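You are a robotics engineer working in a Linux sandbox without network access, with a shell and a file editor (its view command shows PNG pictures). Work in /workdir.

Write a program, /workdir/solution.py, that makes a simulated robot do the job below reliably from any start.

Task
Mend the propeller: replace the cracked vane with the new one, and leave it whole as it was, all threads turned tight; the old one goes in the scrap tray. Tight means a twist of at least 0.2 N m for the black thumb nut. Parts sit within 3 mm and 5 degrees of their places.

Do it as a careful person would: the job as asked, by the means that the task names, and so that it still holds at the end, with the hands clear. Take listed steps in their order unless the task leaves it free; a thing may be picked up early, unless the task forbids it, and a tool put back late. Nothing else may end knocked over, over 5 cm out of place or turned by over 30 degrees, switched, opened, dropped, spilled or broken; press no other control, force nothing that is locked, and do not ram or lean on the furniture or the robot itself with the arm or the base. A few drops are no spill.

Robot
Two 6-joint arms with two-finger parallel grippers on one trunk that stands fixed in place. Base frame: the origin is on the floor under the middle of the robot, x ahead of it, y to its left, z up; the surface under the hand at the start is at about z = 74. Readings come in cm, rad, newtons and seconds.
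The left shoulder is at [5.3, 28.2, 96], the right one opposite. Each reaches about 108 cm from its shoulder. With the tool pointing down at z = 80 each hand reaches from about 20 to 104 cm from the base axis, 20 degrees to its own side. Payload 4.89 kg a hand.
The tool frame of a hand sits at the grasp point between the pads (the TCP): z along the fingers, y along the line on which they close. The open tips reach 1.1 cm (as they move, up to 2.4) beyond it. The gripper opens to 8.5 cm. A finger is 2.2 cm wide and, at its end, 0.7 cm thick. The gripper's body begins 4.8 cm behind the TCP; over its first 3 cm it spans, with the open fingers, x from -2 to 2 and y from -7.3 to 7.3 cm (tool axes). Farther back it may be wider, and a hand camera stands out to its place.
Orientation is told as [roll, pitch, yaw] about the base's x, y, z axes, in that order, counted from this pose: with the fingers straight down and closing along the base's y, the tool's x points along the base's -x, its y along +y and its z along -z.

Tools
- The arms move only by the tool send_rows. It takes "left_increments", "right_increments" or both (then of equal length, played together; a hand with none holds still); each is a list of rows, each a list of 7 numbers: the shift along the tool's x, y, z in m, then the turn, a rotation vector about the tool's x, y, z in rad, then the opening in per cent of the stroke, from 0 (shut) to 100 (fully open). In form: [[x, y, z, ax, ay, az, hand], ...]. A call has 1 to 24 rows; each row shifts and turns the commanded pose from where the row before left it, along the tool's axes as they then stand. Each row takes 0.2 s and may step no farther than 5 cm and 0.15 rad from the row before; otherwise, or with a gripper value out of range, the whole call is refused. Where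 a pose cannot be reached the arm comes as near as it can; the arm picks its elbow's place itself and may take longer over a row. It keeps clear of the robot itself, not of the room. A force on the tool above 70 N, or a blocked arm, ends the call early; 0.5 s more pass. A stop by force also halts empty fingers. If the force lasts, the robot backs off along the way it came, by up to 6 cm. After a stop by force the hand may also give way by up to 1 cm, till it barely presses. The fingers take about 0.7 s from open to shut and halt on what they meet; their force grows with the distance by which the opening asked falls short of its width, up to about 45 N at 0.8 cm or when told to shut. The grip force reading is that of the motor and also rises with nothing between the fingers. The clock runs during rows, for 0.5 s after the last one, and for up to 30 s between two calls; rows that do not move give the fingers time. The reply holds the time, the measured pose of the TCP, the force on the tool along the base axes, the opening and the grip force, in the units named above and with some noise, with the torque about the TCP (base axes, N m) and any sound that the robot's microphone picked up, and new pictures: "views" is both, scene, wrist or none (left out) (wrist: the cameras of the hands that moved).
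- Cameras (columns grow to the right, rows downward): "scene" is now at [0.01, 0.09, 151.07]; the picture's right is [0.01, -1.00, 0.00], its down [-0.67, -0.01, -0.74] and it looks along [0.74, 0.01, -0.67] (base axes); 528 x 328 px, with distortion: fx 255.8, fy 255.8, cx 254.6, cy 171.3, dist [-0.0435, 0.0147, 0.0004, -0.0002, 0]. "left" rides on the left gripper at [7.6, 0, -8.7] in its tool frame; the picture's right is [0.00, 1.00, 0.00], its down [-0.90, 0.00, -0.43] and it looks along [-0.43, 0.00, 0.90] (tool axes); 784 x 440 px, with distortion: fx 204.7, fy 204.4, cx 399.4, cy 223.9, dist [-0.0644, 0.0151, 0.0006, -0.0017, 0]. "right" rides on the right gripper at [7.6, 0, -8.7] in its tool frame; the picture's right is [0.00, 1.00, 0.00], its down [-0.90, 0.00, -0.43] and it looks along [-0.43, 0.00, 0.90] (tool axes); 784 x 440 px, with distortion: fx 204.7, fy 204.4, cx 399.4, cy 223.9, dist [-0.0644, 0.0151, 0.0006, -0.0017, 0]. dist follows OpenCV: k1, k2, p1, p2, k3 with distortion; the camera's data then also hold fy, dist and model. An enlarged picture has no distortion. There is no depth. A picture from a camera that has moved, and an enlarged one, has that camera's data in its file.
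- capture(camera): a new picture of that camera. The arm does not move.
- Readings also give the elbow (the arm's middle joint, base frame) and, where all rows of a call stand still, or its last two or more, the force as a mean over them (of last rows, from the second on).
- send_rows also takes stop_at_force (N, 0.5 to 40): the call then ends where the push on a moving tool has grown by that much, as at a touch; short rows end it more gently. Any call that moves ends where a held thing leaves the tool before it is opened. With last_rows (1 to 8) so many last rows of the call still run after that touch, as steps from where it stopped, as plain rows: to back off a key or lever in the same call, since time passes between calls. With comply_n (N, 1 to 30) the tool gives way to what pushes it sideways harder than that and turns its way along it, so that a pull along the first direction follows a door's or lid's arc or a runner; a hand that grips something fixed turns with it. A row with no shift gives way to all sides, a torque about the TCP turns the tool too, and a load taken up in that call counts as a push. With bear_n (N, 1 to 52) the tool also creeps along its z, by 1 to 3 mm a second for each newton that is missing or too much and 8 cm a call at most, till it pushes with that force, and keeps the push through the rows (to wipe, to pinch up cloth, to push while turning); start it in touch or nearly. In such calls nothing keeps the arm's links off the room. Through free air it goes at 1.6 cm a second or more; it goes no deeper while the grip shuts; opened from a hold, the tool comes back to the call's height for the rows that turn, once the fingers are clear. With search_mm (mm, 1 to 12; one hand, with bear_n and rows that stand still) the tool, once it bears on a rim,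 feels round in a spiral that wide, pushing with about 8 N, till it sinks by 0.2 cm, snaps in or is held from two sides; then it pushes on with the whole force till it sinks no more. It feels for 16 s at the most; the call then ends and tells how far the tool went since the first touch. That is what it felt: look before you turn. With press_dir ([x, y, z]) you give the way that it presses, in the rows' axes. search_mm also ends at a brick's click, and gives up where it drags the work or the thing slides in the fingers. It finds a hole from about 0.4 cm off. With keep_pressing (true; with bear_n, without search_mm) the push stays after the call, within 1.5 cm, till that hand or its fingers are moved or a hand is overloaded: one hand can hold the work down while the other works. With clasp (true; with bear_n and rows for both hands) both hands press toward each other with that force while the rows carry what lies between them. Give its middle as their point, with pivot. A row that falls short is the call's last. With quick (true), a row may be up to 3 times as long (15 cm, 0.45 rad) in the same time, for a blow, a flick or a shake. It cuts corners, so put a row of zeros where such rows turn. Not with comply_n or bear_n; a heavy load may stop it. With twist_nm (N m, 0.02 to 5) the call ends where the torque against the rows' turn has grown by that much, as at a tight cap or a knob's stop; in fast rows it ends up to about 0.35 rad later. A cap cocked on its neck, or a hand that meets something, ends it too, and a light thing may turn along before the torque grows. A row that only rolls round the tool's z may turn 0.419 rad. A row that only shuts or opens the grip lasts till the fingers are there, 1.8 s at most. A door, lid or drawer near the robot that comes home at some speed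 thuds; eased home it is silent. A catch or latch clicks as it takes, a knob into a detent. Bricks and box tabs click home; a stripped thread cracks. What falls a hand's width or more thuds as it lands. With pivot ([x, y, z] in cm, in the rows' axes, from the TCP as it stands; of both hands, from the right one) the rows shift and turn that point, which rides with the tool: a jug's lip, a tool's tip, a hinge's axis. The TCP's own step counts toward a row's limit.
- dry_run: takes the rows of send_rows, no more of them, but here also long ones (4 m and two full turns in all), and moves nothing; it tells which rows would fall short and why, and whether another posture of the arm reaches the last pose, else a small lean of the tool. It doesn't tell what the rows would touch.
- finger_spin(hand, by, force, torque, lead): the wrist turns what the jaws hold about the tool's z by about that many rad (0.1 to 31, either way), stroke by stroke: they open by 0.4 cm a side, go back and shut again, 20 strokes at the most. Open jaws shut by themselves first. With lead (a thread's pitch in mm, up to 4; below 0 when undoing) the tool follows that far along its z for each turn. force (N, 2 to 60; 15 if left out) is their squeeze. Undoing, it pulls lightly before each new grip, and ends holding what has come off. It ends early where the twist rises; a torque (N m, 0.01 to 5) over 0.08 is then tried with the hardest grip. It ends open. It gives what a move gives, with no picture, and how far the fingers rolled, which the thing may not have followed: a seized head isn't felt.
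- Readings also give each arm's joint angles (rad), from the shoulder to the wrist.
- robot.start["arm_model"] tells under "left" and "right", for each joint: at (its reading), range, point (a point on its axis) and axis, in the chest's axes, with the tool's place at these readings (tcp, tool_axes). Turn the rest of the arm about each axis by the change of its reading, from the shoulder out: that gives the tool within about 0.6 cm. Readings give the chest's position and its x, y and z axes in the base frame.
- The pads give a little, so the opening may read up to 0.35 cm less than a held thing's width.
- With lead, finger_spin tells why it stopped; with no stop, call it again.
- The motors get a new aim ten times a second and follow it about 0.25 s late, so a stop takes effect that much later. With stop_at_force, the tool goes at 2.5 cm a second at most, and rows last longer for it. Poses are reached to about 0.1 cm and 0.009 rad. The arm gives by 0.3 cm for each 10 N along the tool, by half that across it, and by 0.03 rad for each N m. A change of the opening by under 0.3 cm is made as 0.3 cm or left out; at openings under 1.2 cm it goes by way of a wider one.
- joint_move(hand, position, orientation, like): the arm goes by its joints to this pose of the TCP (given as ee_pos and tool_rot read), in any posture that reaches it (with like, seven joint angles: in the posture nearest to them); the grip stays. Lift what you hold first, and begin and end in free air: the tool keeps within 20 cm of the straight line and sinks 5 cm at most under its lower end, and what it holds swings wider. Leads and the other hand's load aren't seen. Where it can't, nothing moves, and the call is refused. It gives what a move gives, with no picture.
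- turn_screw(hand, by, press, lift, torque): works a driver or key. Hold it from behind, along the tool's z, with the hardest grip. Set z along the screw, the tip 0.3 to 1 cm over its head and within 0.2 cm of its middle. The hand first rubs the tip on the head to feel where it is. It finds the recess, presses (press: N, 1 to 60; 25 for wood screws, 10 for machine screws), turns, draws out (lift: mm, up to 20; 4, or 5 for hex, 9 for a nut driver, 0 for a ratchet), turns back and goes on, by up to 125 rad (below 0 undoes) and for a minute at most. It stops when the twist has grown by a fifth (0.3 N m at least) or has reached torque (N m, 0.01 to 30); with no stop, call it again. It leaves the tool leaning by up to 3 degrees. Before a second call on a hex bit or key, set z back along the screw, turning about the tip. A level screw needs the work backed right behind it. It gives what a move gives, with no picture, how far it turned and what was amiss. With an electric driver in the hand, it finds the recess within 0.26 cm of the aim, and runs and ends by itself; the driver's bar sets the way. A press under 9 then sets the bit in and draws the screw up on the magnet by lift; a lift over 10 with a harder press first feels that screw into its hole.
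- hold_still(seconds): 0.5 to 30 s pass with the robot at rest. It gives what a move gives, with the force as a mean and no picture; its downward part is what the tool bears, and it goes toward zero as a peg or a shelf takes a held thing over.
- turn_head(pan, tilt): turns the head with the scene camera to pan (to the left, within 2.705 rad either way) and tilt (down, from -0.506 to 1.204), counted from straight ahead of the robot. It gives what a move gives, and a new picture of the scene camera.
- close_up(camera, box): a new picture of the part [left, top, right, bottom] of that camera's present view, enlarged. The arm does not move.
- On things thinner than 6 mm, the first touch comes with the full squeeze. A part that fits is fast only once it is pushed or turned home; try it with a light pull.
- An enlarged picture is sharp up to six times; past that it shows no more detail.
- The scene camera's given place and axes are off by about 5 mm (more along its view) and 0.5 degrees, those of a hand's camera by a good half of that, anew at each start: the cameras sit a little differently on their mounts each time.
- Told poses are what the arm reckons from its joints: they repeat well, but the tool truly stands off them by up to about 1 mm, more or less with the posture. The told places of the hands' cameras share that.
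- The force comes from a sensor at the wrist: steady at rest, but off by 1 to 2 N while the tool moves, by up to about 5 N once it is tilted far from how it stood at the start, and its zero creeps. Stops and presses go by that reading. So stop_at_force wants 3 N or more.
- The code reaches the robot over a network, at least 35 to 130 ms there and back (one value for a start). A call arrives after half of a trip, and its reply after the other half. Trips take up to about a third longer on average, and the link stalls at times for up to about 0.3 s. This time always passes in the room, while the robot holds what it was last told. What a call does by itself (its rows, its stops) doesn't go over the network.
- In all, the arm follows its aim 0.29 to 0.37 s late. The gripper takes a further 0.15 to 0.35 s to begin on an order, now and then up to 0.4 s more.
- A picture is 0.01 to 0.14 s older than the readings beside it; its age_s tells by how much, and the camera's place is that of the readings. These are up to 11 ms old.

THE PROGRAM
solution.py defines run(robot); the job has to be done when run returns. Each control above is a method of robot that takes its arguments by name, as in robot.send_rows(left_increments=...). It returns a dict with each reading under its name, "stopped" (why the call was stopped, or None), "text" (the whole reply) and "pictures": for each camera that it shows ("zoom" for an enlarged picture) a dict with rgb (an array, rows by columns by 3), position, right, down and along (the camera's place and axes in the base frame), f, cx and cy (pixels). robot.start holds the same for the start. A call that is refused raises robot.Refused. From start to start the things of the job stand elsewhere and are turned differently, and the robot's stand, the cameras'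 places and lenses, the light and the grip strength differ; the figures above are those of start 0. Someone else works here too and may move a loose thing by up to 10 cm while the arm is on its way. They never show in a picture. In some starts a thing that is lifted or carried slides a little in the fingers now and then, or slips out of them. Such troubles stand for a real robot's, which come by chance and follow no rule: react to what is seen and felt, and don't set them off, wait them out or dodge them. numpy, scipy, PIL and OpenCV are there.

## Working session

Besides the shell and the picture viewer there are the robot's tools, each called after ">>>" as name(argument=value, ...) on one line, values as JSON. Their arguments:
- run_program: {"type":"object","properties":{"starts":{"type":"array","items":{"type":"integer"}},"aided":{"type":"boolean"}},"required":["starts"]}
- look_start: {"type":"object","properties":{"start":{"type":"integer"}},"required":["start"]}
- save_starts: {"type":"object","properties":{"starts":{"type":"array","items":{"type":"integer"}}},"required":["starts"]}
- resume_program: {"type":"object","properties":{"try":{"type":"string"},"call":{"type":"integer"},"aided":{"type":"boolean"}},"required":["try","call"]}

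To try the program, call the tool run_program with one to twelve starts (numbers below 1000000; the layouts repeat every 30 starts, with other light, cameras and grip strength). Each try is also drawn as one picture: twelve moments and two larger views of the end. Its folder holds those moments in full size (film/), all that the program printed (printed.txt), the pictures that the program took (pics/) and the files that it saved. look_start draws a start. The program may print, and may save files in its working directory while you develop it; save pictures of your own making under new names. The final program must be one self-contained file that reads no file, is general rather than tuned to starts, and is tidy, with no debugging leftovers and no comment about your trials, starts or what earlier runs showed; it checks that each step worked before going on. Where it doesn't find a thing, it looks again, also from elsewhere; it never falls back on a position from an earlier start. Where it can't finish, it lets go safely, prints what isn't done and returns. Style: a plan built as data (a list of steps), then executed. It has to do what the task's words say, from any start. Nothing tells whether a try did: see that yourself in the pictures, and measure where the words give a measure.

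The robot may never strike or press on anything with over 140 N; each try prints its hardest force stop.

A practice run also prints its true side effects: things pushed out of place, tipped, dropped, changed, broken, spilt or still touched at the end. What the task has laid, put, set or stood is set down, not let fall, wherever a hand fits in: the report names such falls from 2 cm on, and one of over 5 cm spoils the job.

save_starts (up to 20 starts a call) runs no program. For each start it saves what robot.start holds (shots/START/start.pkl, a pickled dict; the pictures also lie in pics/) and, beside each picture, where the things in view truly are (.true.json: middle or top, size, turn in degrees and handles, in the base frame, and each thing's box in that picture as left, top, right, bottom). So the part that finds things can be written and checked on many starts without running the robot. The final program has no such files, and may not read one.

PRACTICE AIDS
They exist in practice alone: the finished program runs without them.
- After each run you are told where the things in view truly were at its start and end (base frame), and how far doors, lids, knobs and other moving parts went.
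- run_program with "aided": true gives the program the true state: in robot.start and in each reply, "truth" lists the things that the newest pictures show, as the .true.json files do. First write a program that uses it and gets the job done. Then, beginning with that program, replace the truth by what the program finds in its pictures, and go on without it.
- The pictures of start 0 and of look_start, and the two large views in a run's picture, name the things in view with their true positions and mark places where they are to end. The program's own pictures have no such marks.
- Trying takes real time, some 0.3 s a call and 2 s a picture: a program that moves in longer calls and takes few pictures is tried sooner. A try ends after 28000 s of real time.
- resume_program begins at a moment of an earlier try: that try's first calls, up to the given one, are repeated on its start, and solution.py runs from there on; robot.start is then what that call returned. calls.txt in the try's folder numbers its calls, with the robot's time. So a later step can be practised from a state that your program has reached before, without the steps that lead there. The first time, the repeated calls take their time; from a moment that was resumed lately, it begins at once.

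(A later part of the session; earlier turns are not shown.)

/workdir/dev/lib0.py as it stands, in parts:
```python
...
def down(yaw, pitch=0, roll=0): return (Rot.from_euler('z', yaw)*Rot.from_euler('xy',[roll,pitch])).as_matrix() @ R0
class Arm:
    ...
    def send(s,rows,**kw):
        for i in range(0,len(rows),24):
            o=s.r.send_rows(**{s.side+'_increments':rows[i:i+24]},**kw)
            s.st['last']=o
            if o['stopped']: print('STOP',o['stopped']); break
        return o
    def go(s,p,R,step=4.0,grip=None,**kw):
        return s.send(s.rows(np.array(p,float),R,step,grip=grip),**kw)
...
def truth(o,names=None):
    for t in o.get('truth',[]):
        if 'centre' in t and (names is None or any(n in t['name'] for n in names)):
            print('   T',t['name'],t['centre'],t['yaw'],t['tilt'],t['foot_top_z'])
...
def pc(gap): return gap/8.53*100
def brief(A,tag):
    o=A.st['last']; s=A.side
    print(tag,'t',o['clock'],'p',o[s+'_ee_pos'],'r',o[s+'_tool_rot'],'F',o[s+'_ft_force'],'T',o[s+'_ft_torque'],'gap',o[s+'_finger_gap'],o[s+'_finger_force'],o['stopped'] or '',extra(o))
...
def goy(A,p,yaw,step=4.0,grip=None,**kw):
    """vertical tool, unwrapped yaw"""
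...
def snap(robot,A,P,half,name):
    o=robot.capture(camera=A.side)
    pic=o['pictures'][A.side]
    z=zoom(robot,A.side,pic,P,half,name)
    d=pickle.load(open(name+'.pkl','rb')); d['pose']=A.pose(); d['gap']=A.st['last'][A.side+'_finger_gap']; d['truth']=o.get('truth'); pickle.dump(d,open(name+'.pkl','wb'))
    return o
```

```bash
cd /workdir; d=$(ls -d runs/*/ | tail -1); echo $d; cut -c1-170 $d/printed.txt | head -70; tail -2 $d/calls.txt
```

```text
runs/007_start0/
at t 24.3 p [89.15, -3.86, 80.94] r [0.002, 0.002, -2.667] F [-0.2, 0.0, 0.1] T [0.01, -0.02, 0.01] gap 3.38 0.1  []
turned t 28.5 p [89.14, -3.9, 81.02] r [0.002, 0.0, 3.13] F [0.4, -0.1, -0.2] T [0.1, -0.02, -0.02] gap 2.41 44.6  []
back t 32.7 p [89.14, -3.88, 81.03] r [-0.002, 0.0, -2.667] F [-0.2, -0.5, -0.1] T [0.08, -0.04, 0.0] gap 3.38 0.0  []
   T propeller hub [85.8, -5.6, 76.3] -124.0 0 [74.0, 78.6]
   T black thumb nut [85.5, -9.4, 78.0] -124.0 0 [76.9, 79.2]
   T black thumb nut [89.2, -3.9, 78.1] -152.0 0 [77.0, 79.3]
   T black thumb nut [82.6, -3.5, 78.0] -124.0 0 [76.9, 79.2]
turned t 36.9 p [89.17, -3.88, 81.15] r [0.0, 0.002, 3.133] F [0.3, 0.1, 0.1] T [0.01, -0.05, -0.04] gap 2.45 45.8  []
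back t 41.4 p [89.19, -3.86, 81.18] r [0.0, 0.0, -2.669] F [-0.3, -0.4, -0.1] T [0.05, -0.03, 0.0] gap 3.35 0.0  []
   T propeller hub [85.8, -5.6, 76.3] -124.0 0 [74.0, 78.6]
   T black thumb nut [85.5, -9.4, 78.0] -124.0 0 [76.9, 79.2]
   T black thumb nut [89.2, -3.9, 78.2] -179.0 0 [77.1, 79.4]
   T black thumb nut [82.6, -3.5, 78.0] -124.0 0 [76.9, 79.2]
turned t 45.8 p [89.18, -3.87, 81.26] r [0.0, 0.0, 3.13] F [0.0, -0.3, 0.5] T [0.03, 0.0, -0.05] gap 2.45 44.5  []
back t 50.1 p [89.21, -3.88, 81.38] r [0.002, 0.003, -2.669] F [-0.5, -0.2, -0.2] T [0.02, -0.07, -0.02] gap 3.38 0.0  []
   T propeller hub [85.8, -5.6, 76.3] -124.0 0 [74.0, 78.6]
   T black thumb nut [85.5, -9.4, 78.0] -124.0 0 [76.9, 79.2]
   T black thumb nut [89.2, -3.9, 78.3] 153.0 0 [77.2, 79.5]
   T black thumb nut [82.6, -3.5, 78.0] -124.0 0 [76.9, 79.2]
turned t 54.5 p [89.19, -3.86, 81.47] r [0.002, 0.002, 3.129] F [0.1, 0.0, 0.0] T [0.01, -0.02, -0.03] gap 2.41 44.7  []
back t 58.5 p [89.18, -3.86, 81.48] r [0.002, 0.001, -2.667] F [-0.6, -0.5, 0.3] T [0.07, -0.07, -0.01] gap 3.35 0.1  []
   T propeller hub [85.8, -5.6, 76.3] -124.0 0 [74.0, 78.6]
   T black thumb nut [85.5, -9.4, 78.0] -124.0 0 [76.9, 79.2]
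   T black thumb nut [89.2, -3.9, 78.4] 126.0 0 [77.3, 79.6]
   T black thumb nut [82.6, -3.5, 78.0] -124.0 0 [76.9, 79.2]
turned t 63.0 p [89.13, -3.86, 81.55] r [0.002, 0.0, 3.135] F [0.2, -0.3, 0.0] T [0.04, 0.02, -0.04] gap 2.41 44.7  []
back t 67.2 p [89.17, -3.85, 81.62] r [0.004, 0.001, -2.672] F [-0.2, -0.3, 0.0] T [0.04, -0.02, -0.01] gap 3.35 0.0  []
   T propeller hub [85.7, -5.6, 76.3] -124.0 0 [74.0, 78.6]
   T black thumb nut [85.5, -9.4, 78.0] -124.0 0 [76.9, 79.2]
   T black thumb nut [89.1, -3.9, 78.5] 98.0 0 [77.4, 79.7]
   T black thumb nut [82.6, -3.5, 78.0] -124.0 0 [76.9, 79.2]
turned t 71.5 p [89.15, -3.87, 81.72] r [0.002, 0.002, 3.133] F [0.1, 0.3, 0.0] T [0.04, -0.02, -0.05] gap 2.45 44.6  []
back t 75.7 p [89.13, -3.87, 81.68] r [0.004, 0.006, -2.669] F [0.0, -0.1, -0.5] T [0.01, 0.01, -0.03] gap 3.38 0.1  []
   T propeller hub [85.7, -5.6, 76.3] -123.0 0 [74.0, 78.6]
   T black thumb nut [85.5, -9.4, 78.0] -123.0 0 [76.9, 79.2]
   T black thumb nut [89.1, -3.9, 78.6] 70.0 0 [77.4, 79.7]
   T black thumb nut [82.5, -3.5, 78.0] -123.0 0 [76.9, 79.2]
turned t 79.9 p [89.19, -3.87, 81.86] r [0.002, 0.005, 3.131] F [-0.1, 0.0, -0.2] T [0.01, 0.0, -0.01] gap 2.45 44.6  []
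back t 84.1 p [89.18, -3.84, 81.9] r [0.0, 0.0, -2.671] F [-0.2, -0.2, 0.0] T [0.01, -0.01, -0.02] gap 3.35 0.1  []
   T propeller hub [85.8, -5.6, 76.3] -123.0 0 [74.0, 78.6]
   T black thumb nut [85.6, -9.4, 78.0] -123.0 0 [76.9, 79.2]
   T black thumb nut [89.1, -3.9, 78.6] 42.0 0 [77.5, 79.8]
   T black thumb nut [82.6, -3.5, 78.0] -123.0 0 [76.9, 79.2]
turned t 88.3 p [89.17, -3.85, 81.95] r [0.0, 0.004, 3.131] F [0.2, -0.1, -0.2] T [0.01, -0.02, -0.01] gap 2.41 44.9  []
pull t 89.4 p [89.19, -3.85, 82.32] r [0.0, 0.004, 3.133] F [0.1, -0.4, -0.4] T [0.05, 0.01, -0.03] gap 2.41 45.1  []
lift t 91.2 p [89.21, -3.83, 84.46] r [0.0, 0.002, 3.133] F [-0.2, -0.6, -0.4] T [0.07, -0.03, -0.02] gap 2.41 44.8  []
   T propeller hub [85.8, -5.6, 76.3] -123.0 0 [74.0, 78.6]
   T black thumb nut [85.6, -9.4, 78.0] -123.0 0 [76.9, 79.2]
   T black thumb nut [89.1, -3.9, 81.2] 14.0 0 [80.1, 82.4]
   T black thumb nut [82.6, -3.5, 78.0] -123.0 0 [76.9, 79.2]
STOP stopped in row 5 (right hand): the force on the tool changed by as much as was asked; the commanded pose now lies on the row's line, as far along as the tool got
down t 101.5 p [65.98, -24.01, 78.38] r [0.002, 0.002, -1.0] F [0.1, 0.1, 0.6] T [-0.02, -0.03, 0.01] gap 2.41 44.4 stopped in row 5 (right hand): the force on the tool c
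   T black thumb nut [85.6, -9.4, 78.0] -123.0 0 [76.9, 79.2]
   T black thumb nut [66.0, -24.0, 75.1] 137.0 0 [74.0, 76.3]
   T black thumb nut [82.6, -3.5, 78.0] -123.0 0 [76.9, 79.2]
at t 108.9 p [82.63, -3.4, 80.85] r [0.007, 0.0, -2.641] F [-0.2, -0.3, 0.3] T [0.04, -0.02, 0.01] gap 3.38 0.1  []
turned t 113.4 p [82.67, -3.44, 80.96] r [0.003, 0.0, -3.126] F [0.0, -0.4, 0.7] T [0.04, 0.0, -0.03] gap 2.41 44.8  []
back t 117.6 p [82.66, -3.45, 80.96] r [0.003, -0.004, -2.641] F [-0.2, -0.2, -0.2] T [0.03, -0.03, 0.0] gap 3.38 0.0  []
   T propeller hub [85.8, -5.5, 76.3] -123.0 0 [74.0, 78.6]
   T black thumb nut [85.6, -9.3, 78.0] -123.0 0 [76.9, 79.2]
   T black thumb nut [66.0, -24.0, 75.1] 137.0 0 [74.0, 76.3]
   T black thumb nut [82.6, -3.5, 78.1] -151.0 0 [77.0, 79.3]
turned t 122.0 p [82.65, -3.39, 81.04] r [0.002, 0.005, -3.124] F [0.0, -0.1, -1.0] T [0.03, -0.02, -0.03] gap 2.45 44.6  []
back t 126.2 p [82.66, -3.41, 81.12] r [0.0, -0.004, -2.644] F [-0.1, -0.1, 0.1] T [0.02, -0.01, -0.01] gap 3.38 0.1  []
   T propeller hub [85.8, -5.5, 76.3] -123.0 0 [74.0, 78.6]
   T black thumb nut [85.6, -9.3, 78.0] -123.0 0 [76.9, 79.2]
   T black thumb nut [66.0, -24.0, 75.1] 137.0 0 [74.0, 76.3]
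   T black thumb nut [82.6, -3.4, 78.2] -178.0 0 [77.1, 79.4]
turned t 130.4 p [82.64, -3.4, 81.22] r [0.0, 0.003, -3.124] F [0.4, -0.6, 0.3] T [0.06, -0.04, -0.03] gap 2.45 44.9  []
back t 134.6 p [82.63, -3.4, 81.23] r [0.005, -0.002, -2.639] F [0.1, -0.5, 0.2] T [0.07, 0.02, -0.02] gap 3.38 0.0  []
99 282.0 s capture
100 282.2 s close_up
```

```bash
cd /workdir; d=runs/007_start0; cut -c1-170 $d/printed.txt | grep -E "hub|turned|back|at t" | tail -52;  python3 -c "
from PIL import Image
W=Image.new('RGB',(784*2,443*4))
for j,n in enumerate(['asm0','asm1','asm2','asm3','asm4','plate0','plate1','plate2']):
    W.paste(Image.open('$d/'+n+'.png'),(784*(j%2),443*(j//2)))
W.save('pics/m.png')"
```

```text
   T propeller hub [85.8, -5.6, 76.3] -123.0 0 [74.0, 78.6]
turned t 88.3 p [89.17, -3.85, 81.95] r [0.0, 0.004, 3.131] F [0.2, -0.1, -0.2] T [0.01, -0.02, -0.01] gap 2.41 44.9  []
   T propeller hub [85.8, -5.6, 76.3] -123.0 0 [74.0, 78.6]
at t 108.9 p [82.63, -3.4, 80.85] r [0.007, 0.0, -2.641] F [-0.2, -0.3, 0.3] T [0.04, -0.02, 0.01] gap 3.38 0.1  []
turned t 113.4 p [82.67, -3.44, 80.96] r [0.003, 0.0, -3.126] F [0.0, -0.4, 0.7] T [0.04, 0.0, -0.03] gap 2.41 44.8  []
back t 117.6 p [82.66, -3.45, 80.96] r [0.003, -0.004, -2.641] F [-0.2, -0.2, -0.2] T [0.03, -0.03, 0.0] gap 3.38 0.0  []
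   T propeller hub [85.8, -5.5, 76.3] -123.0 0 [74.0, 78.6]
turned t 122.0 p [82.65, -3.39, 81.04] r [0.002, 0.005, -3.124] F [0.0, -0.1, -1.0] T [0.03, -0.02, -0.03] gap 2.45 44.6  []
back t 126.2 p [82.66, -3.41, 81.12] r [0.0, -0.004, -2.644] F [-0.1, -0.1, 0.1] T [0.02, -0.01, -0.01] gap 3.38 0.1  []
   T propeller hub [85.8, -5.5, 76.3] -123.0 0 [74.0, 78.6]
turned t 130.4 p [82.64, -3.4, 81.22] r [0.0, 0.003, -3.124] F [0.4, -0.6, 0.3] T [0.06, -0.04, -0.03] gap 2.45 44.9  []
back t 134.6 p [82.63, -3.4, 81.23] r [0.005, -0.002, -2.639] F [0.1, -0.5, 0.2] T [0.07, 0.02, -0.02] gap 3.38 0.0  []
   T propeller hub [85.8, -5.5, 76.3] -123.0 0 [74.0, 78.6]
turned t 139.1 p [82.64, -3.4, 81.36] r [0.002, 0.003, -3.126] F [0.0, 0.0, -0.3] T [0.01, 0.01, -0.04] gap 2.41 44.8  []
back t 143.3 p [82.64, -3.4, 81.39] r [0.002, -0.004, -2.642] F [0.1, 0.0, -0.2] T [0.0, 0.02, -0.01] gap 3.38 0.0  []
   T propeller hub [85.8, -5.5, 76.3] -123.0 0 [74.0, 78.6]
turned t 147.5 p [82.63, -3.4, 81.48] r [0.0, 0.002, -3.124] F [-1.3, -0.6, -0.2] T [0.26, 0.02, -0.03] gap 2.41 44.9  []
back t 151.7 p [82.65, -3.39, 81.54] r [0.007, 0.002, -2.639] F [-0.1, -0.5, 0.1] T [0.06, -0.01, 0.0] gap 3.38 0.0  []
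   T propeller hub [85.8, -5.5, 76.3] -123.0 0 [74.0, 78.6]
turned t 155.9 p [82.65, -3.39, 81.62] r [0.004, 0.005, -3.122] F [0.0, -0.3, 0.0] T [0.06, -0.01, -0.04] gap 2.45 44.3  []
back t 160.2 p [82.66, -3.4, 81.63] r [0.005, -0.002, -2.644] F [-0.1, -0.2, 0.1] T [0.03, 0.0, -0.01] gap 3.38 0.1  []
   T propeller hub [85.8, -5.5, 76.3] -123.0 0 [74.0, 78.6]
turned t 164.4 p [82.67, -3.38, 81.79] r [0.002, 0.003, -3.122] F [-0.1, 0.1, -0.3] T [0.0, 0.0, -0.02] gap 2.45 45.4  []
back t 168.4 p [82.68, -3.43, 81.81] r [0.003, -0.002, -2.639] F [-0.4, -0.3, 0.2] T [0.05, -0.04, -0.01] gap 3.35 0.0  []
   T propeller hub [85.8, -5.5, 76.3] -123.0 0 [74.0, 78.6]
turned t 172.6 p [82.64, -3.39, 81.92] r [0.003, 0.004, -3.124] F [-0.2, -0.1, 0.0] T [0.01, -0.02, -0.01] gap 2.41 45.0  []
   T propeller hub [85.8, -5.5, 76.3] -123.0 0 [74.0, 78.6]
at t 193.0 p [85.5, -9.36, 80.91] r [0.0, 0.0, -2.714] F [-0.3, -0.5, 0.2] T [0.08, -0.05, 0.01] gap 3.38 0.1  []
turned t 197.5 p [85.52, -9.46, 81.01] r [0.002, -0.003, 3.086] F [-1.1, -2.4, 0.3] T [-0.26, -0.06, -0.03] gap 2.41 44.9  []
back t 201.8 p [85.53, -9.35, 81.0] r [-0.007, -0.002, -2.721] F [0.0, 0.1, 0.2] T [-0.03, 0.02, -0.01] gap 3.38 0.1  []
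   T propeller hub [85.7, -5.7, 76.3] -121.0 0 [74.0, 78.6]
turned t 206.0 p [85.56, -9.37, 81.13] r [-0.002, -0.003, 3.081] F [-0.4, -0.9, 0.2] T [0.03, -0.02, -0.04] gap 2.45 44.8  []
back t 210.3 p [85.55, -9.37, 81.13] r [-0.009, 0.002, -2.718] F [0.1, -0.1, -0.1] T [0.02, 0.04, -0.01] gap 3.35 0.0  []
   T propeller hub [85.5, -5.6, 76.3] -119.0 0 [74.0, 78.6]
turned t 214.5 p [85.59, -9.35, 81.24] r [-0.004, -0.002, 3.082] F [0.0, -0.8, -0.8] T [0.04, -0.01, -0.03] gap 2.45 44.7  []
back t 218.5 p [85.54, -9.35, 81.33] r [-0.005, 0.002, -2.717] F [-0.2, -0.2, -0.1] T [0.04, -0.01, -0.01] gap 3.38 0.0  []
   T propeller hub [85.3, -5.6, 76.3] -114.0 0 [74.0, 78.6]
turned t 222.9 p [85.56, -9.42, 81.41] r [-0.002, -0.002, 3.086] F [0.1, -3.0, 0.2] T [0.04, 0.02, -0.03] gap 2.45 44.7  []
back t 227.1 p [85.55, -9.37, 81.42] r [-0.009, 0.002, -2.716] F [-0.2, -0.2, 0.2] T [0.02, -0.01, -0.01] gap 3.35 0.1  []
   T propeller hub [85.0, -5.7, 76.3] -110.0 0 [74.0, 78.6]
turned t 231.3 p [85.53, -9.38, 81.54] r [-0.003, -0.002, 3.081] F [-0.5, -0.9, -2.3] T [0.0, -0.03, -0.03] gap 2.41 44.8  []
back t 235.6 p [85.54, -9.34, 81.59] r [-0.005, 0.0, -2.716] F [-0.3, -0.1, -0.5] T [0.01, -0.03, -0.01] gap 3.38 0.0  []
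   T propeller hub [84.9, -5.7, 76.3] -110.0 0 [74.0, 78.6]
turned t 239.8 p [85.56, -9.37, 81.66] r [-0.001, -0.001, 3.081] F [1.2, -0.3, -2.8] T [0.0, -0.06, -0.03] gap 2.41 44.9  []
back t 244.0 p [85.56, -9.35, 81.71] r [-0.003, 0.004, -2.716] F [-0.5, 0.3, -0.1] T [-0.04, -0.06, 0.0] gap 3.38 0.0  []
   T propeller hub [84.8, -5.7, 76.3] -108.0 0 [74.0, 78.6]
turned t 248.5 p [85.6, -9.35, 81.89] r [-0.007, -0.003, 3.079] F [0.1, -0.3, -0.5] T [0.04, 0.02, 0.0] gap 2.45 44.5  []
back t 252.7 p [85.54, -9.36, 81.81] r [-0.005, 0.002, -2.719] F [-0.1, 0.1, -0.2] T [-0.03, -0.02, -0.01] gap 3.35 0.0  []
   T propeller hub [84.8, -5.6, 76.3] -108.0 0 [74.0, 78.6]
turned t 256.9 p [85.58, -9.34, 82.04] r [0.0, -0.002, 3.084] F [0.0, -0.2, -0.3] T [0.01, 0.0, -0.02] gap 2.45 44.7  []
   T propeller hub [84.8, -5.6, 76.3] -108.0 0 [74.0, 78.6]
   T propeller hub [84.8, -5.6, 76.3] -108.0 0 [74.0, 78.6]
```

View /workdir/pics/m.png

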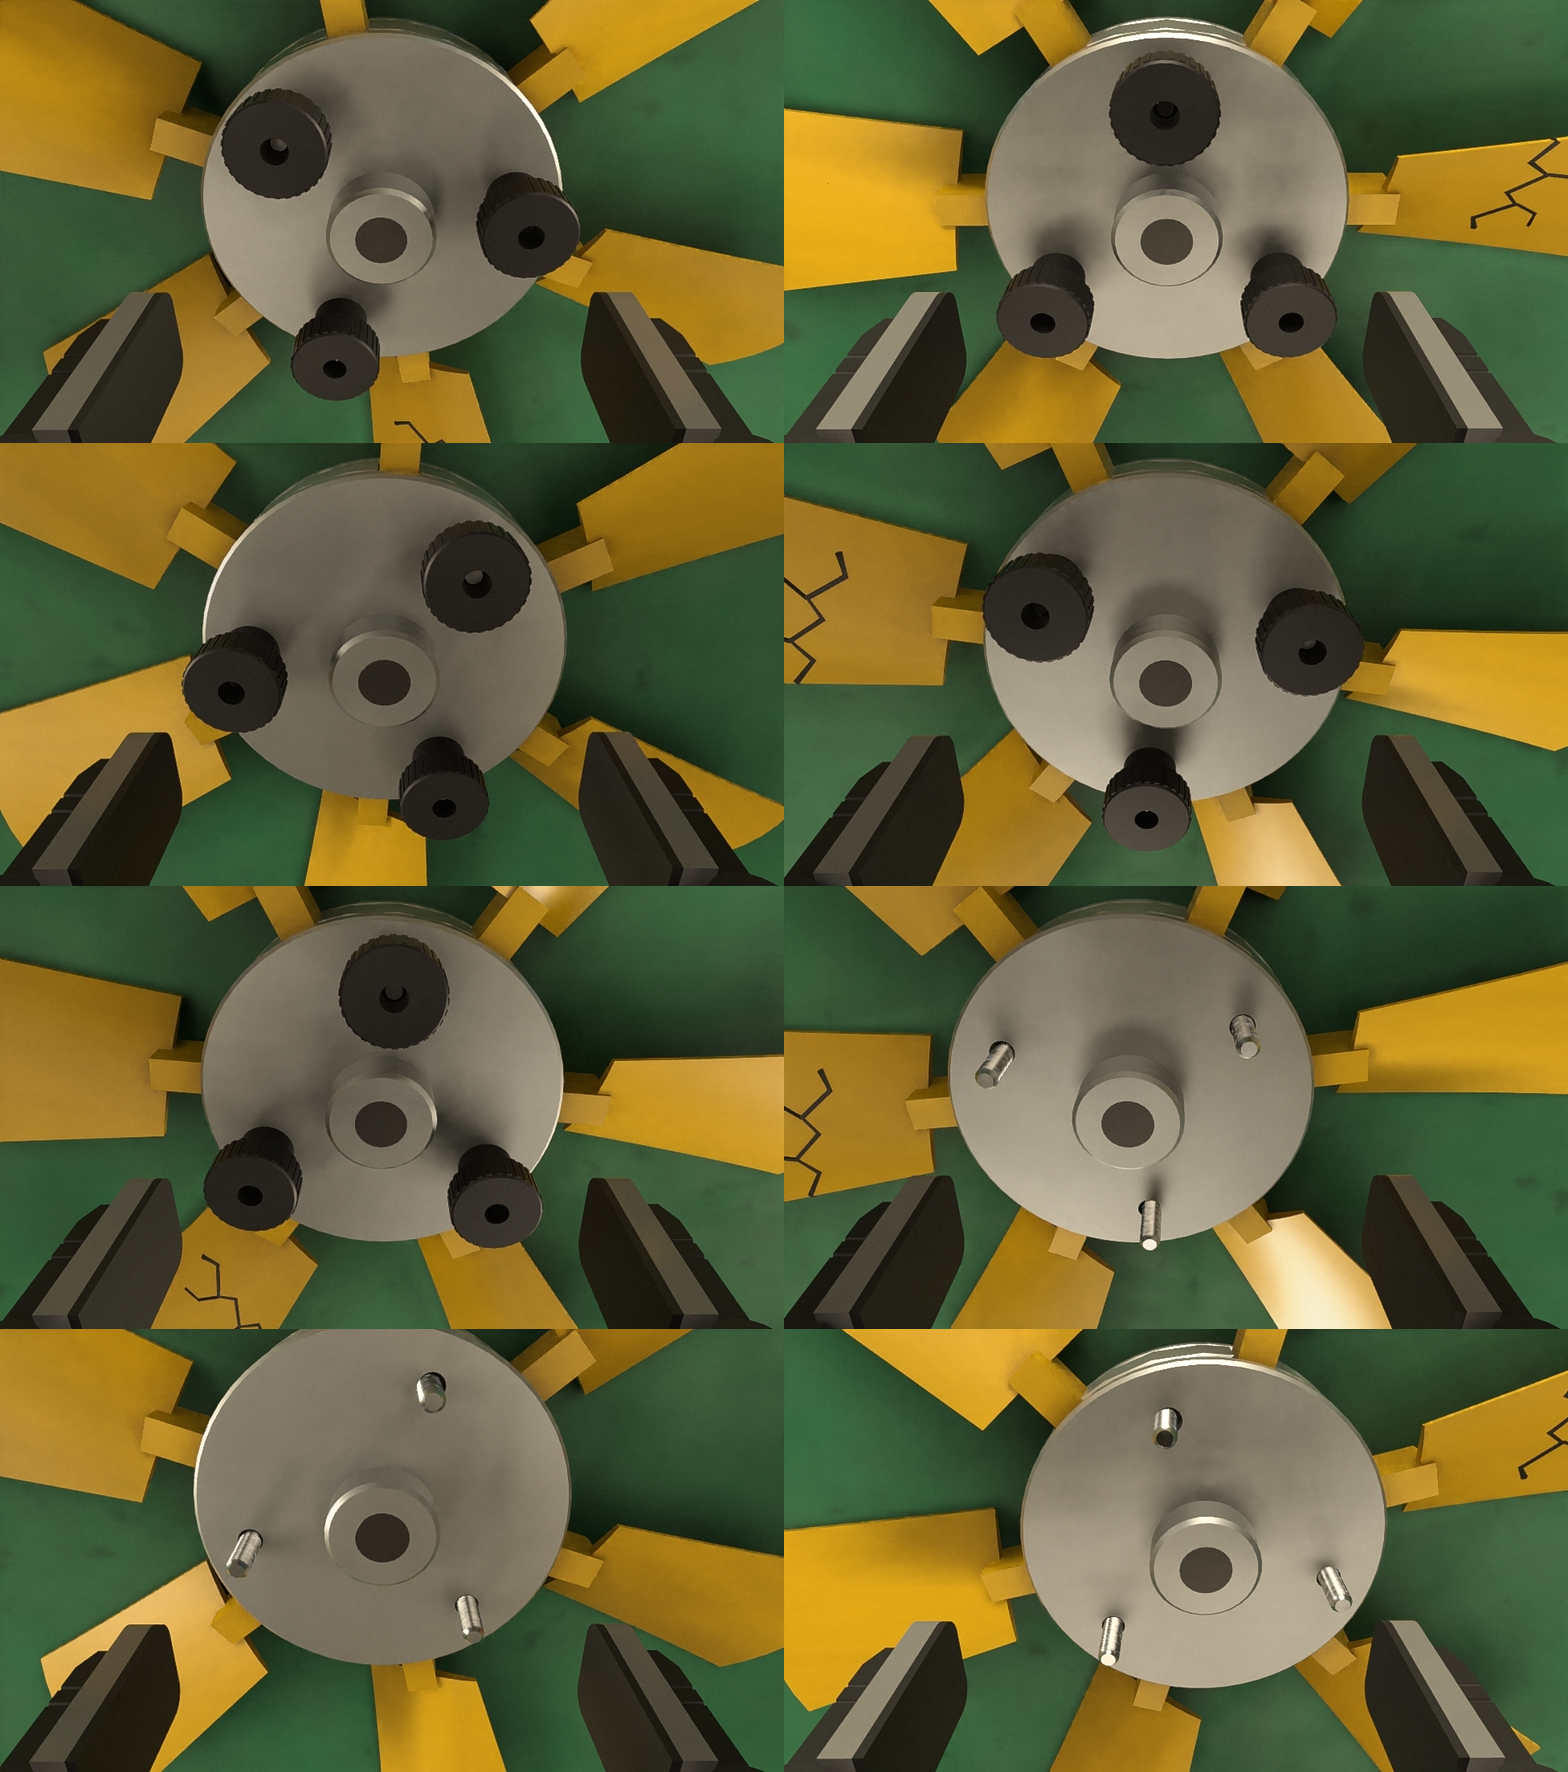

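```bash
cd /workdir; cat > dev/e5.py <<'EOF'
def run(robot):
    st={'last':robot.hold_still(seconds=0.5)}
    R=Arm(robot,'right',st); L=Arm(robot,'left',st)
    hub=np.array([84.75,-5.6,77.0])
    y=math.radians(-109+30+90)
    goy(R,[84.72,-5.6,82],y,grip=pc(3.8))
    o=goy(R,[84.72,-5.6,79.7],y,step=1); brief(R,'at boss')
    R.grip=0; o=R.send([[0,0,0,0,0,0,0]]*2); brief(R,'grip'); snap(robot,R,hub,75,'pg0')
    for i in range(5):
        o=R.send([[0,0,-0.002,0,0,0,0]]*3,views='wrist'); brief(R,'lift'); truth(o,['hub','plate'])
    snap(robot,R,hub+[0,0,2],85,'pg1')
    goy(R,[84.72,-5.6,85],y); o=robot.hold_still(seconds=1); print(o['right_mean force'])
    goy(R,[64,-12,85],y); goy(R,[64,-12,77.6],y,step=2)
    o=R.send([[0,0,0.001,0,0,0,R.grip]]*24,stop_at_force=4); brief(R,'down')
    R.grip=pc(4); R.send([[0,0,0,0,0,0,R.grip]]*1)
    o=goy(R,[64,-12,82],y,grip=100); o=snap(robot,R,[64,-12,74.5],75,'pt0'); truth(o)
    goy(R,[70,-10,85],0)
    for k,y in enumerate((-2.6,-1.5,0,1.5,2.9)):
        goy(R,[84.8,-5.6,82],y,grip=100); o=snap(robot,R,hub,80,f'hub{k}')
    truth(o)
    # the new vane, from all round
    goy(R,[82,-25,86],1.5)
    V=np.array([78.5,-35.5,75.8])
    for k,y in enumerate((2.9,1.57,0,-1.57)):
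        goy(R,[78.5,-35.5,79.5],y); o=snap(robot,R,V,70,f'nv{k}')
    for k,y in enumerate((-1.57,0,1.57)):
        goy(R,[78.5,-35.5,84],y)
        d=np.array([math.cos(y),math.sin(y),0])
        R.go(V-d*4+[0,0,4.5],down(y,pitch=-0.75)); o=snap(robot,R,V,90,f'ns{k}')
        goy(R,[78.5,-35.5,84],y)
EOF
cat dev/lib0.py dev/e5.py > solution.py
```

```text
(no output)
```

>>> resume_program(try="007_start0", call=100, aided=true)

```text
start 0: the program ran to its end; ended at 368 s after 66 calls; force stops 0; side effects: none; picture: runs/008_start0/film.png
truly, at the start (base frame, cm): propeller hub middle [85.8, -5.6, 76.3], turned -124.0 degrees; vane middle [80.8, -12.9, 75.5], turned -124.0 degrees; vane middle [89.6, -13.5, 75.5], turned -64.0 degrees; vane middle [94.5, -6.2, 75.5], turned -4.0 degrees; vane middle [90.7, 1.7, 75.5], turned 56.0 degrees; vane middle [81.9, 2.3, 75.5], turned 116.0 degrees; vane middle [81.3, -35.5, 75.4], turned 0.0 degrees; clamp plate middle [85.8, -5.6, 77.2], turned -124.0 degrees; black thumb nut middle [85.5, -9.4, 78.0], turned -124.0 degrees; black thumb nut middle [89.2, -3.9, 78.0], turned -124.0 degrees; black thumb nut middle [82.6, -3.4, 78.0], turned -124.0 degrees; cracked vane middle [77.0, -4.9, 75.5], turned 176.0 degrees; scrap tray top [84.4, 40.5, 74.4], turned -113.0 degrees; scrap tray middle [84.4, 40.5, 75.7], turned -113.0 degrees
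truly, at the end (base frame, cm): propeller hub middle [84.8, -5.6, 76.3], turned -108.0 degrees; vane middle [82.0, -14.0, 75.3], turned -108.0 degrees; vane middle [90.6, -12.2, 75.3], turned -48.0 degrees; vane middle [93.4, -3.9, 75.3], turned 11.0 degrees; vane middle [87.6, 2.8, 75.3], turned 71.0 degrees; vane middle [78.9, 1.0, 75.3], turned 131.0 degrees; vane middle [81.3, -35.5, 75.4], turned 0.0 degrees; clamp plate middle [64.1, -12.0, 75.0], turned -110.0 degrees; black thumb nut middle [76.0, -24.0, 75.1], turned 141.0 degrees; black thumb nut middle [66.0, -24.0, 75.1], turned 137.0 degrees; black thumb nut middle [71.0, -24.0, 75.1], turned 136.0 degrees; cracked vane middle [76.1, -7.4, 75.3], turned -169.0 degrees; scrap tray top [84.4, 40.5, 74.4], turned -113.0 degrees; scrap tray middle [84.4, 40.5, 75.7], turned -113.0 degrees
4.8  []
   T propeller hub [84.8, -5.6, 76.3] -108.0 0 [74.0, 78.6]
   T clamp plate [84.8, -5.7, 79.8] -109.0 0 [78.8, 80.8]
lift t 297.1 p [84.73, -5.68, 82.77] r [0.002, 0.0, 0.199] F [-0.1, 0.2, -1.7] T [-0.04, -0.02, -0.01] gap 2.95 44.9  []
   T propeller hub [84.8, -5.6, 76.3] -108.0 0 [74.0, 78.6]
   T clamp plate [84.8, -5.7, 80.4] -109.0 0 [79.4, 81.3]
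[0.08, -0.1, -1.68]
STOP stopped in row 7 (right hand): the force on the tool changed by as much as was asked; the commanded pose now lies on the row's line, as far along as the tool got
down t 306.1 p [64.01, -11.97, 77.27] r [0.002, 0.002, 0.19] F [-0.8, -0.3, 0.2] T [0.08, -0.09, 0.02] gap 2.95 45.0 stopped in row 7 (right hand): the force on the tool changed by as much as was asked; the commanded pose now lies on the row's line, as far along as the tool got ["stopped in row 7 (right hand): the force on the tool changed by as much as was asked; the commanded pose now lies on the row's line, as far along as the tool got"]
   T propeller hub [84.8, -5.6, 76.3] -108.0 0 [74.0, 78.6]
   T vane [82.0, -14.0, 75.3] -108.0 5 [73.6, 77.1]
   T vane [90.6, -12.2, 75.3] -48.0 5 [73.5, 77.1]
   T vane [93.4, -3.9, 75.3] 11.0 5 [73.6, 77.1]
   T vane [87.6, 2.8, 75.3] 71.0 4 [73.6, 77.1]
   T vane [78.9, 1.0, 75.3] 131.0 4 [73.6, 77.1]
   T vane [81.3, -35.5, 75.4] 0.0 5 [73.5, 77.2]
   T clamp plate [64.1, -12.0, 75.0] -110.0 0 [74.0, 75.9]
   T black thumb nut [76.0, -24.0, 75.1] 141.0 0 [74.0, 76.3]
   T black thumb nut [66.0, -24.0, 75.1] 137.0 0 [74.0, 76.3]
   T black thumb nut [71.0, -24.0, 75.1] 136.0 0 [74.0, 76.3]
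   T cracked vane [76.1, -7.4, 75.3] -169.0 4 [73.6, 77.1]
   T scrap tray [84.4, 40.5, 75.7] -113.0 0 [74.0, 77.5]
   T propeller hub [84.8, -5.6, 76.3] -108.0 0 [74.0, 78.6]
   T vane [82.0, -14.0, 75.3] -108.0 5 [73.6, 77.1]
   T vane [90.6, -12.2, 75.3] -48.0 5 [73.5, 77.1]
   T vane [93.4, -3.9, 75.3] 11.0 5 [73.6, 77.1]
   T vane [87.6, 2.8, 75.3] 71.0 4 [73.6, 77.1]
   T vane [78.9, 1.0, 75.3] 131.0 4 [73.6, 77.1]
   T vane [81.3, -35.5, 75.4] 0.0 5 [73.5, 77.2]
   T clamp plate [64.1, -12.0, 75.0] -110.0 0 [74.0, 75.9]
   T black thumb nut [76.0, -24.0, 75.1] 141.0 0 [74.0, 76.3]
   T black thumb nut [66.0, -24.0, 75.1] 137.0 0 [74.0, 76.3]
   T black thumb nut [71.0, -24.0, 75.1] 136.0 0 [74.0, 76.3]
   T cracked vane [76.1, -7.4, 75.3] -169.0 4 [73.6, 77.1]
   T scrap tray [84.4, 40.5, 75.7] -113.0 0 [74.0, 77.5]
   T propeller leaflet [120.8, 8.8, 87.3] -105.0 0 [74.0, 100.5]
```

```bash
cd /workdir; d=$(ls -d runs/*/ | tail -1); echo $d; cut -c1-170 $d/printed.txt | head -70; tail -2 $d/calls.txt
```

```text
runs/008_start0/
at boss t 287.6 p [84.71, -5.66, 79.68] r [0.002, 0.0, 0.199] F [0.0, 0.0, 0.1] T [-0.01, 0.02, 0.01] gap 3.74 0.2  []
grip t 289.4 p [84.71, -5.65, 79.68] r [0.002, 0.0, 0.199] F [0.0, 0.2, 0.6] T [0.03, 0.03, 0.01] gap 2.95 45.0  []
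lift t 291.5 p [84.68, -5.68, 80.22] r [0.002, 0.0, 0.199] F [-0.4, 0.0, -2.0] T [0.0, -0.05, -0.02] gap 2.95 44.2  []
   T propeller hub [84.8, -5.6, 76.3] -108.0 0 [74.0, 78.6]
   T clamp plate [84.7, -5.7, 77.9] -109.0 0 [76.9, 78.8]
lift t 292.9 p [84.71, -5.66, 80.9] r [0.002, 0.0, 0.199] F [-0.3, 0.1, -2.0] T [-0.02, -0.04, -0.02] gap 2.95 44.7  []
   T propeller hub [84.8, -5.6, 76.3] -108.0 0 [74.0, 78.6]
   T clamp plate [84.7, -5.7, 78.5] -109.0 0 [77.6, 79.5]
lift t 294.3 p [84.71, -5.66, 81.5] r [0.002, 0.0, 0.199] F [-0.2, 0.1, -2.1] T [-0.03, -0.01, -0.01] gap 2.95 45.2  []
   T propeller hub [84.8, -5.6, 76.3] -108.0 0 [74.0, 78.6]
   T clamp plate [84.8, -5.7, 79.2] -109.0 0 [78.2, 80.1]
lift t 295.7 p [84.73, -5.68, 82.14] r [0.002, 0.0, 0.199] F [-0.3, -0.3, -1.9] T [0.03, -0.03, -0.02] gap 2.95 44.8  []
   T propeller hub [84.8, -5.6, 76.3] -108.0 0 [74.0, 78.6]
   T clamp plate [84.8, -5.7, 79.8] -109.0 0 [78.8, 80.8]
lift t 297.1 p [84.73, -5.68, 82.77] r [0.002, 0.0, 0.199] F [-0.1, 0.2, -1.7] T [-0.04, -0.02, -0.01] gap 2.95 44.9  []
   T propeller hub [84.8, -5.6, 76.3] -108.0 0 [74.0, 78.6]
   T clamp plate [84.8, -5.7, 80.4] -109.0 0 [79.4, 81.3]
[0.08, -0.1, -1.68]
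STOP stopped in row 7 (right hand): the force on the tool changed by as much as was asked; the commanded pose now lies on the row's line, as far along as the tool got
down t 306.1 p [64.01, -11.97, 77.27] r [0.002, 0.002, 0.19] F [-0.8, -0.3, 0.2] T [0.08, -0.09, 0.02] gap 2.95 45.0 stopped in row 7 (right hand): the force on the tool 
   T propeller hub [84.8, -5.6, 76.3] -108.0 0 [74.0, 78.6]
   T vane [82.0, -14.0, 75.3] -108.0 5 [73.6, 77.1]
   T vane [90.6, -12.2, 75.3] -48.0 5 [73.5, 77.1]
   T vane [93.4, -3.9, 75.3] 11.0 5 [73.6, 77.1]
   T vane [87.6, 2.8, 75.3] 71.0 4 [73.6, 77.1]
   T vane [78.9, 1.0, 75.3] 131.0 4 [73.6, 77.1]
   T vane [81.3, -35.5, 75.4] 0.0 5 [73.5, 77.2]
   T clamp plate [64.1, -12.0, 75.0] -110.0 0 [74.0, 75.9]
   T black thumb nut [76.0, -24.0, 75.1] 141.0 0 [74.0, 76.3]
   T black thumb nut [66.0, -24.0, 75.1] 137.0 0 [74.0, 76.3]
   T black thumb nut [71.0, -24.0, 75.1] 136.0 0 [74.0, 76.3]
   T cracked vane [76.1, -7.4, 75.3] -169.0 4 [73.6, 77.1]
   T scrap tray [84.4, 40.5, 75.7] -113.0 0 [74.0, 77.5]
   T propeller hub [84.8, -5.6, 76.3] -108.0 0 [74.0, 78.6]
   T vane [82.0, -14.0, 75.3] -108.0 5 [73.6, 77.1]
   T vane [90.6, -12.2, 75.3] -48.0 5 [73.5, 77.1]
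   T vane [93.4, -3.9, 75.3] 11.0 5 [73.6, 77.1]
   T vane [87.6, 2.8, 75.3] 71.0 4 [73.6, 77.1]
   T vane [78.9, 1.0, 75.3] 131.0 4 [73.6, 77.1]
   T vane [81.3, -35.5, 75.4] 0.0 5 [73.5, 77.2]
   T clamp plate [64.1, -12.0, 75.0] -110.0 0 [74.0, 75.9]
   T black thumb nut [76.0, -24.0, 75.1] 141.0 0 [74.0, 76.3]
   T black thumb nut [66.0, -24.0, 75.1] 137.0 0 [74.0, 76.3]
   T black thumb nut [71.0, -24.0, 75.1] 136.0 0 [74.0, 76.3]
   T cracked vane [76.1, -7.4, 75.3] -169.0 4 [73.6, 77.1]
   T scrap tray [84.4, 40.5, 75.7] -113.0 0 [74.0, 77.5]
   T propeller leaflet [120.8, 8.8, 87.3] -105.0 0 [74.0, 100.5]
165 365.9 s close_up
166 368.3 s send_rows
```

```bash
cd /workdir; cat > dev/mont.py <<'EOF'
import sys,glob
from PIL import Image
d=sys.argv[1]; names=sys.argv[2:]
ims=[Image.open(d+'/'+n+'.png') for n in names]
W=Image.new('RGB',(784*2,443*((len(ims)+1)//2)))
for j,im in enumerate(ims): W.paste(im,(784*(j%2),443*(j//2)))
W.save('/workdir/pics/m.png')
EOF
python3 dev/mont.py runs/008_start0 pg0 pg1 pt0 hub0 hub1 hub2 hub3 hub4; cp pics/m.png pics/m1.png;  python3 dev/mont.py runs/008_start0 nv0 nv1 nv2 nv3 ns0 ns1 ns2
```

```text
(no output)
```

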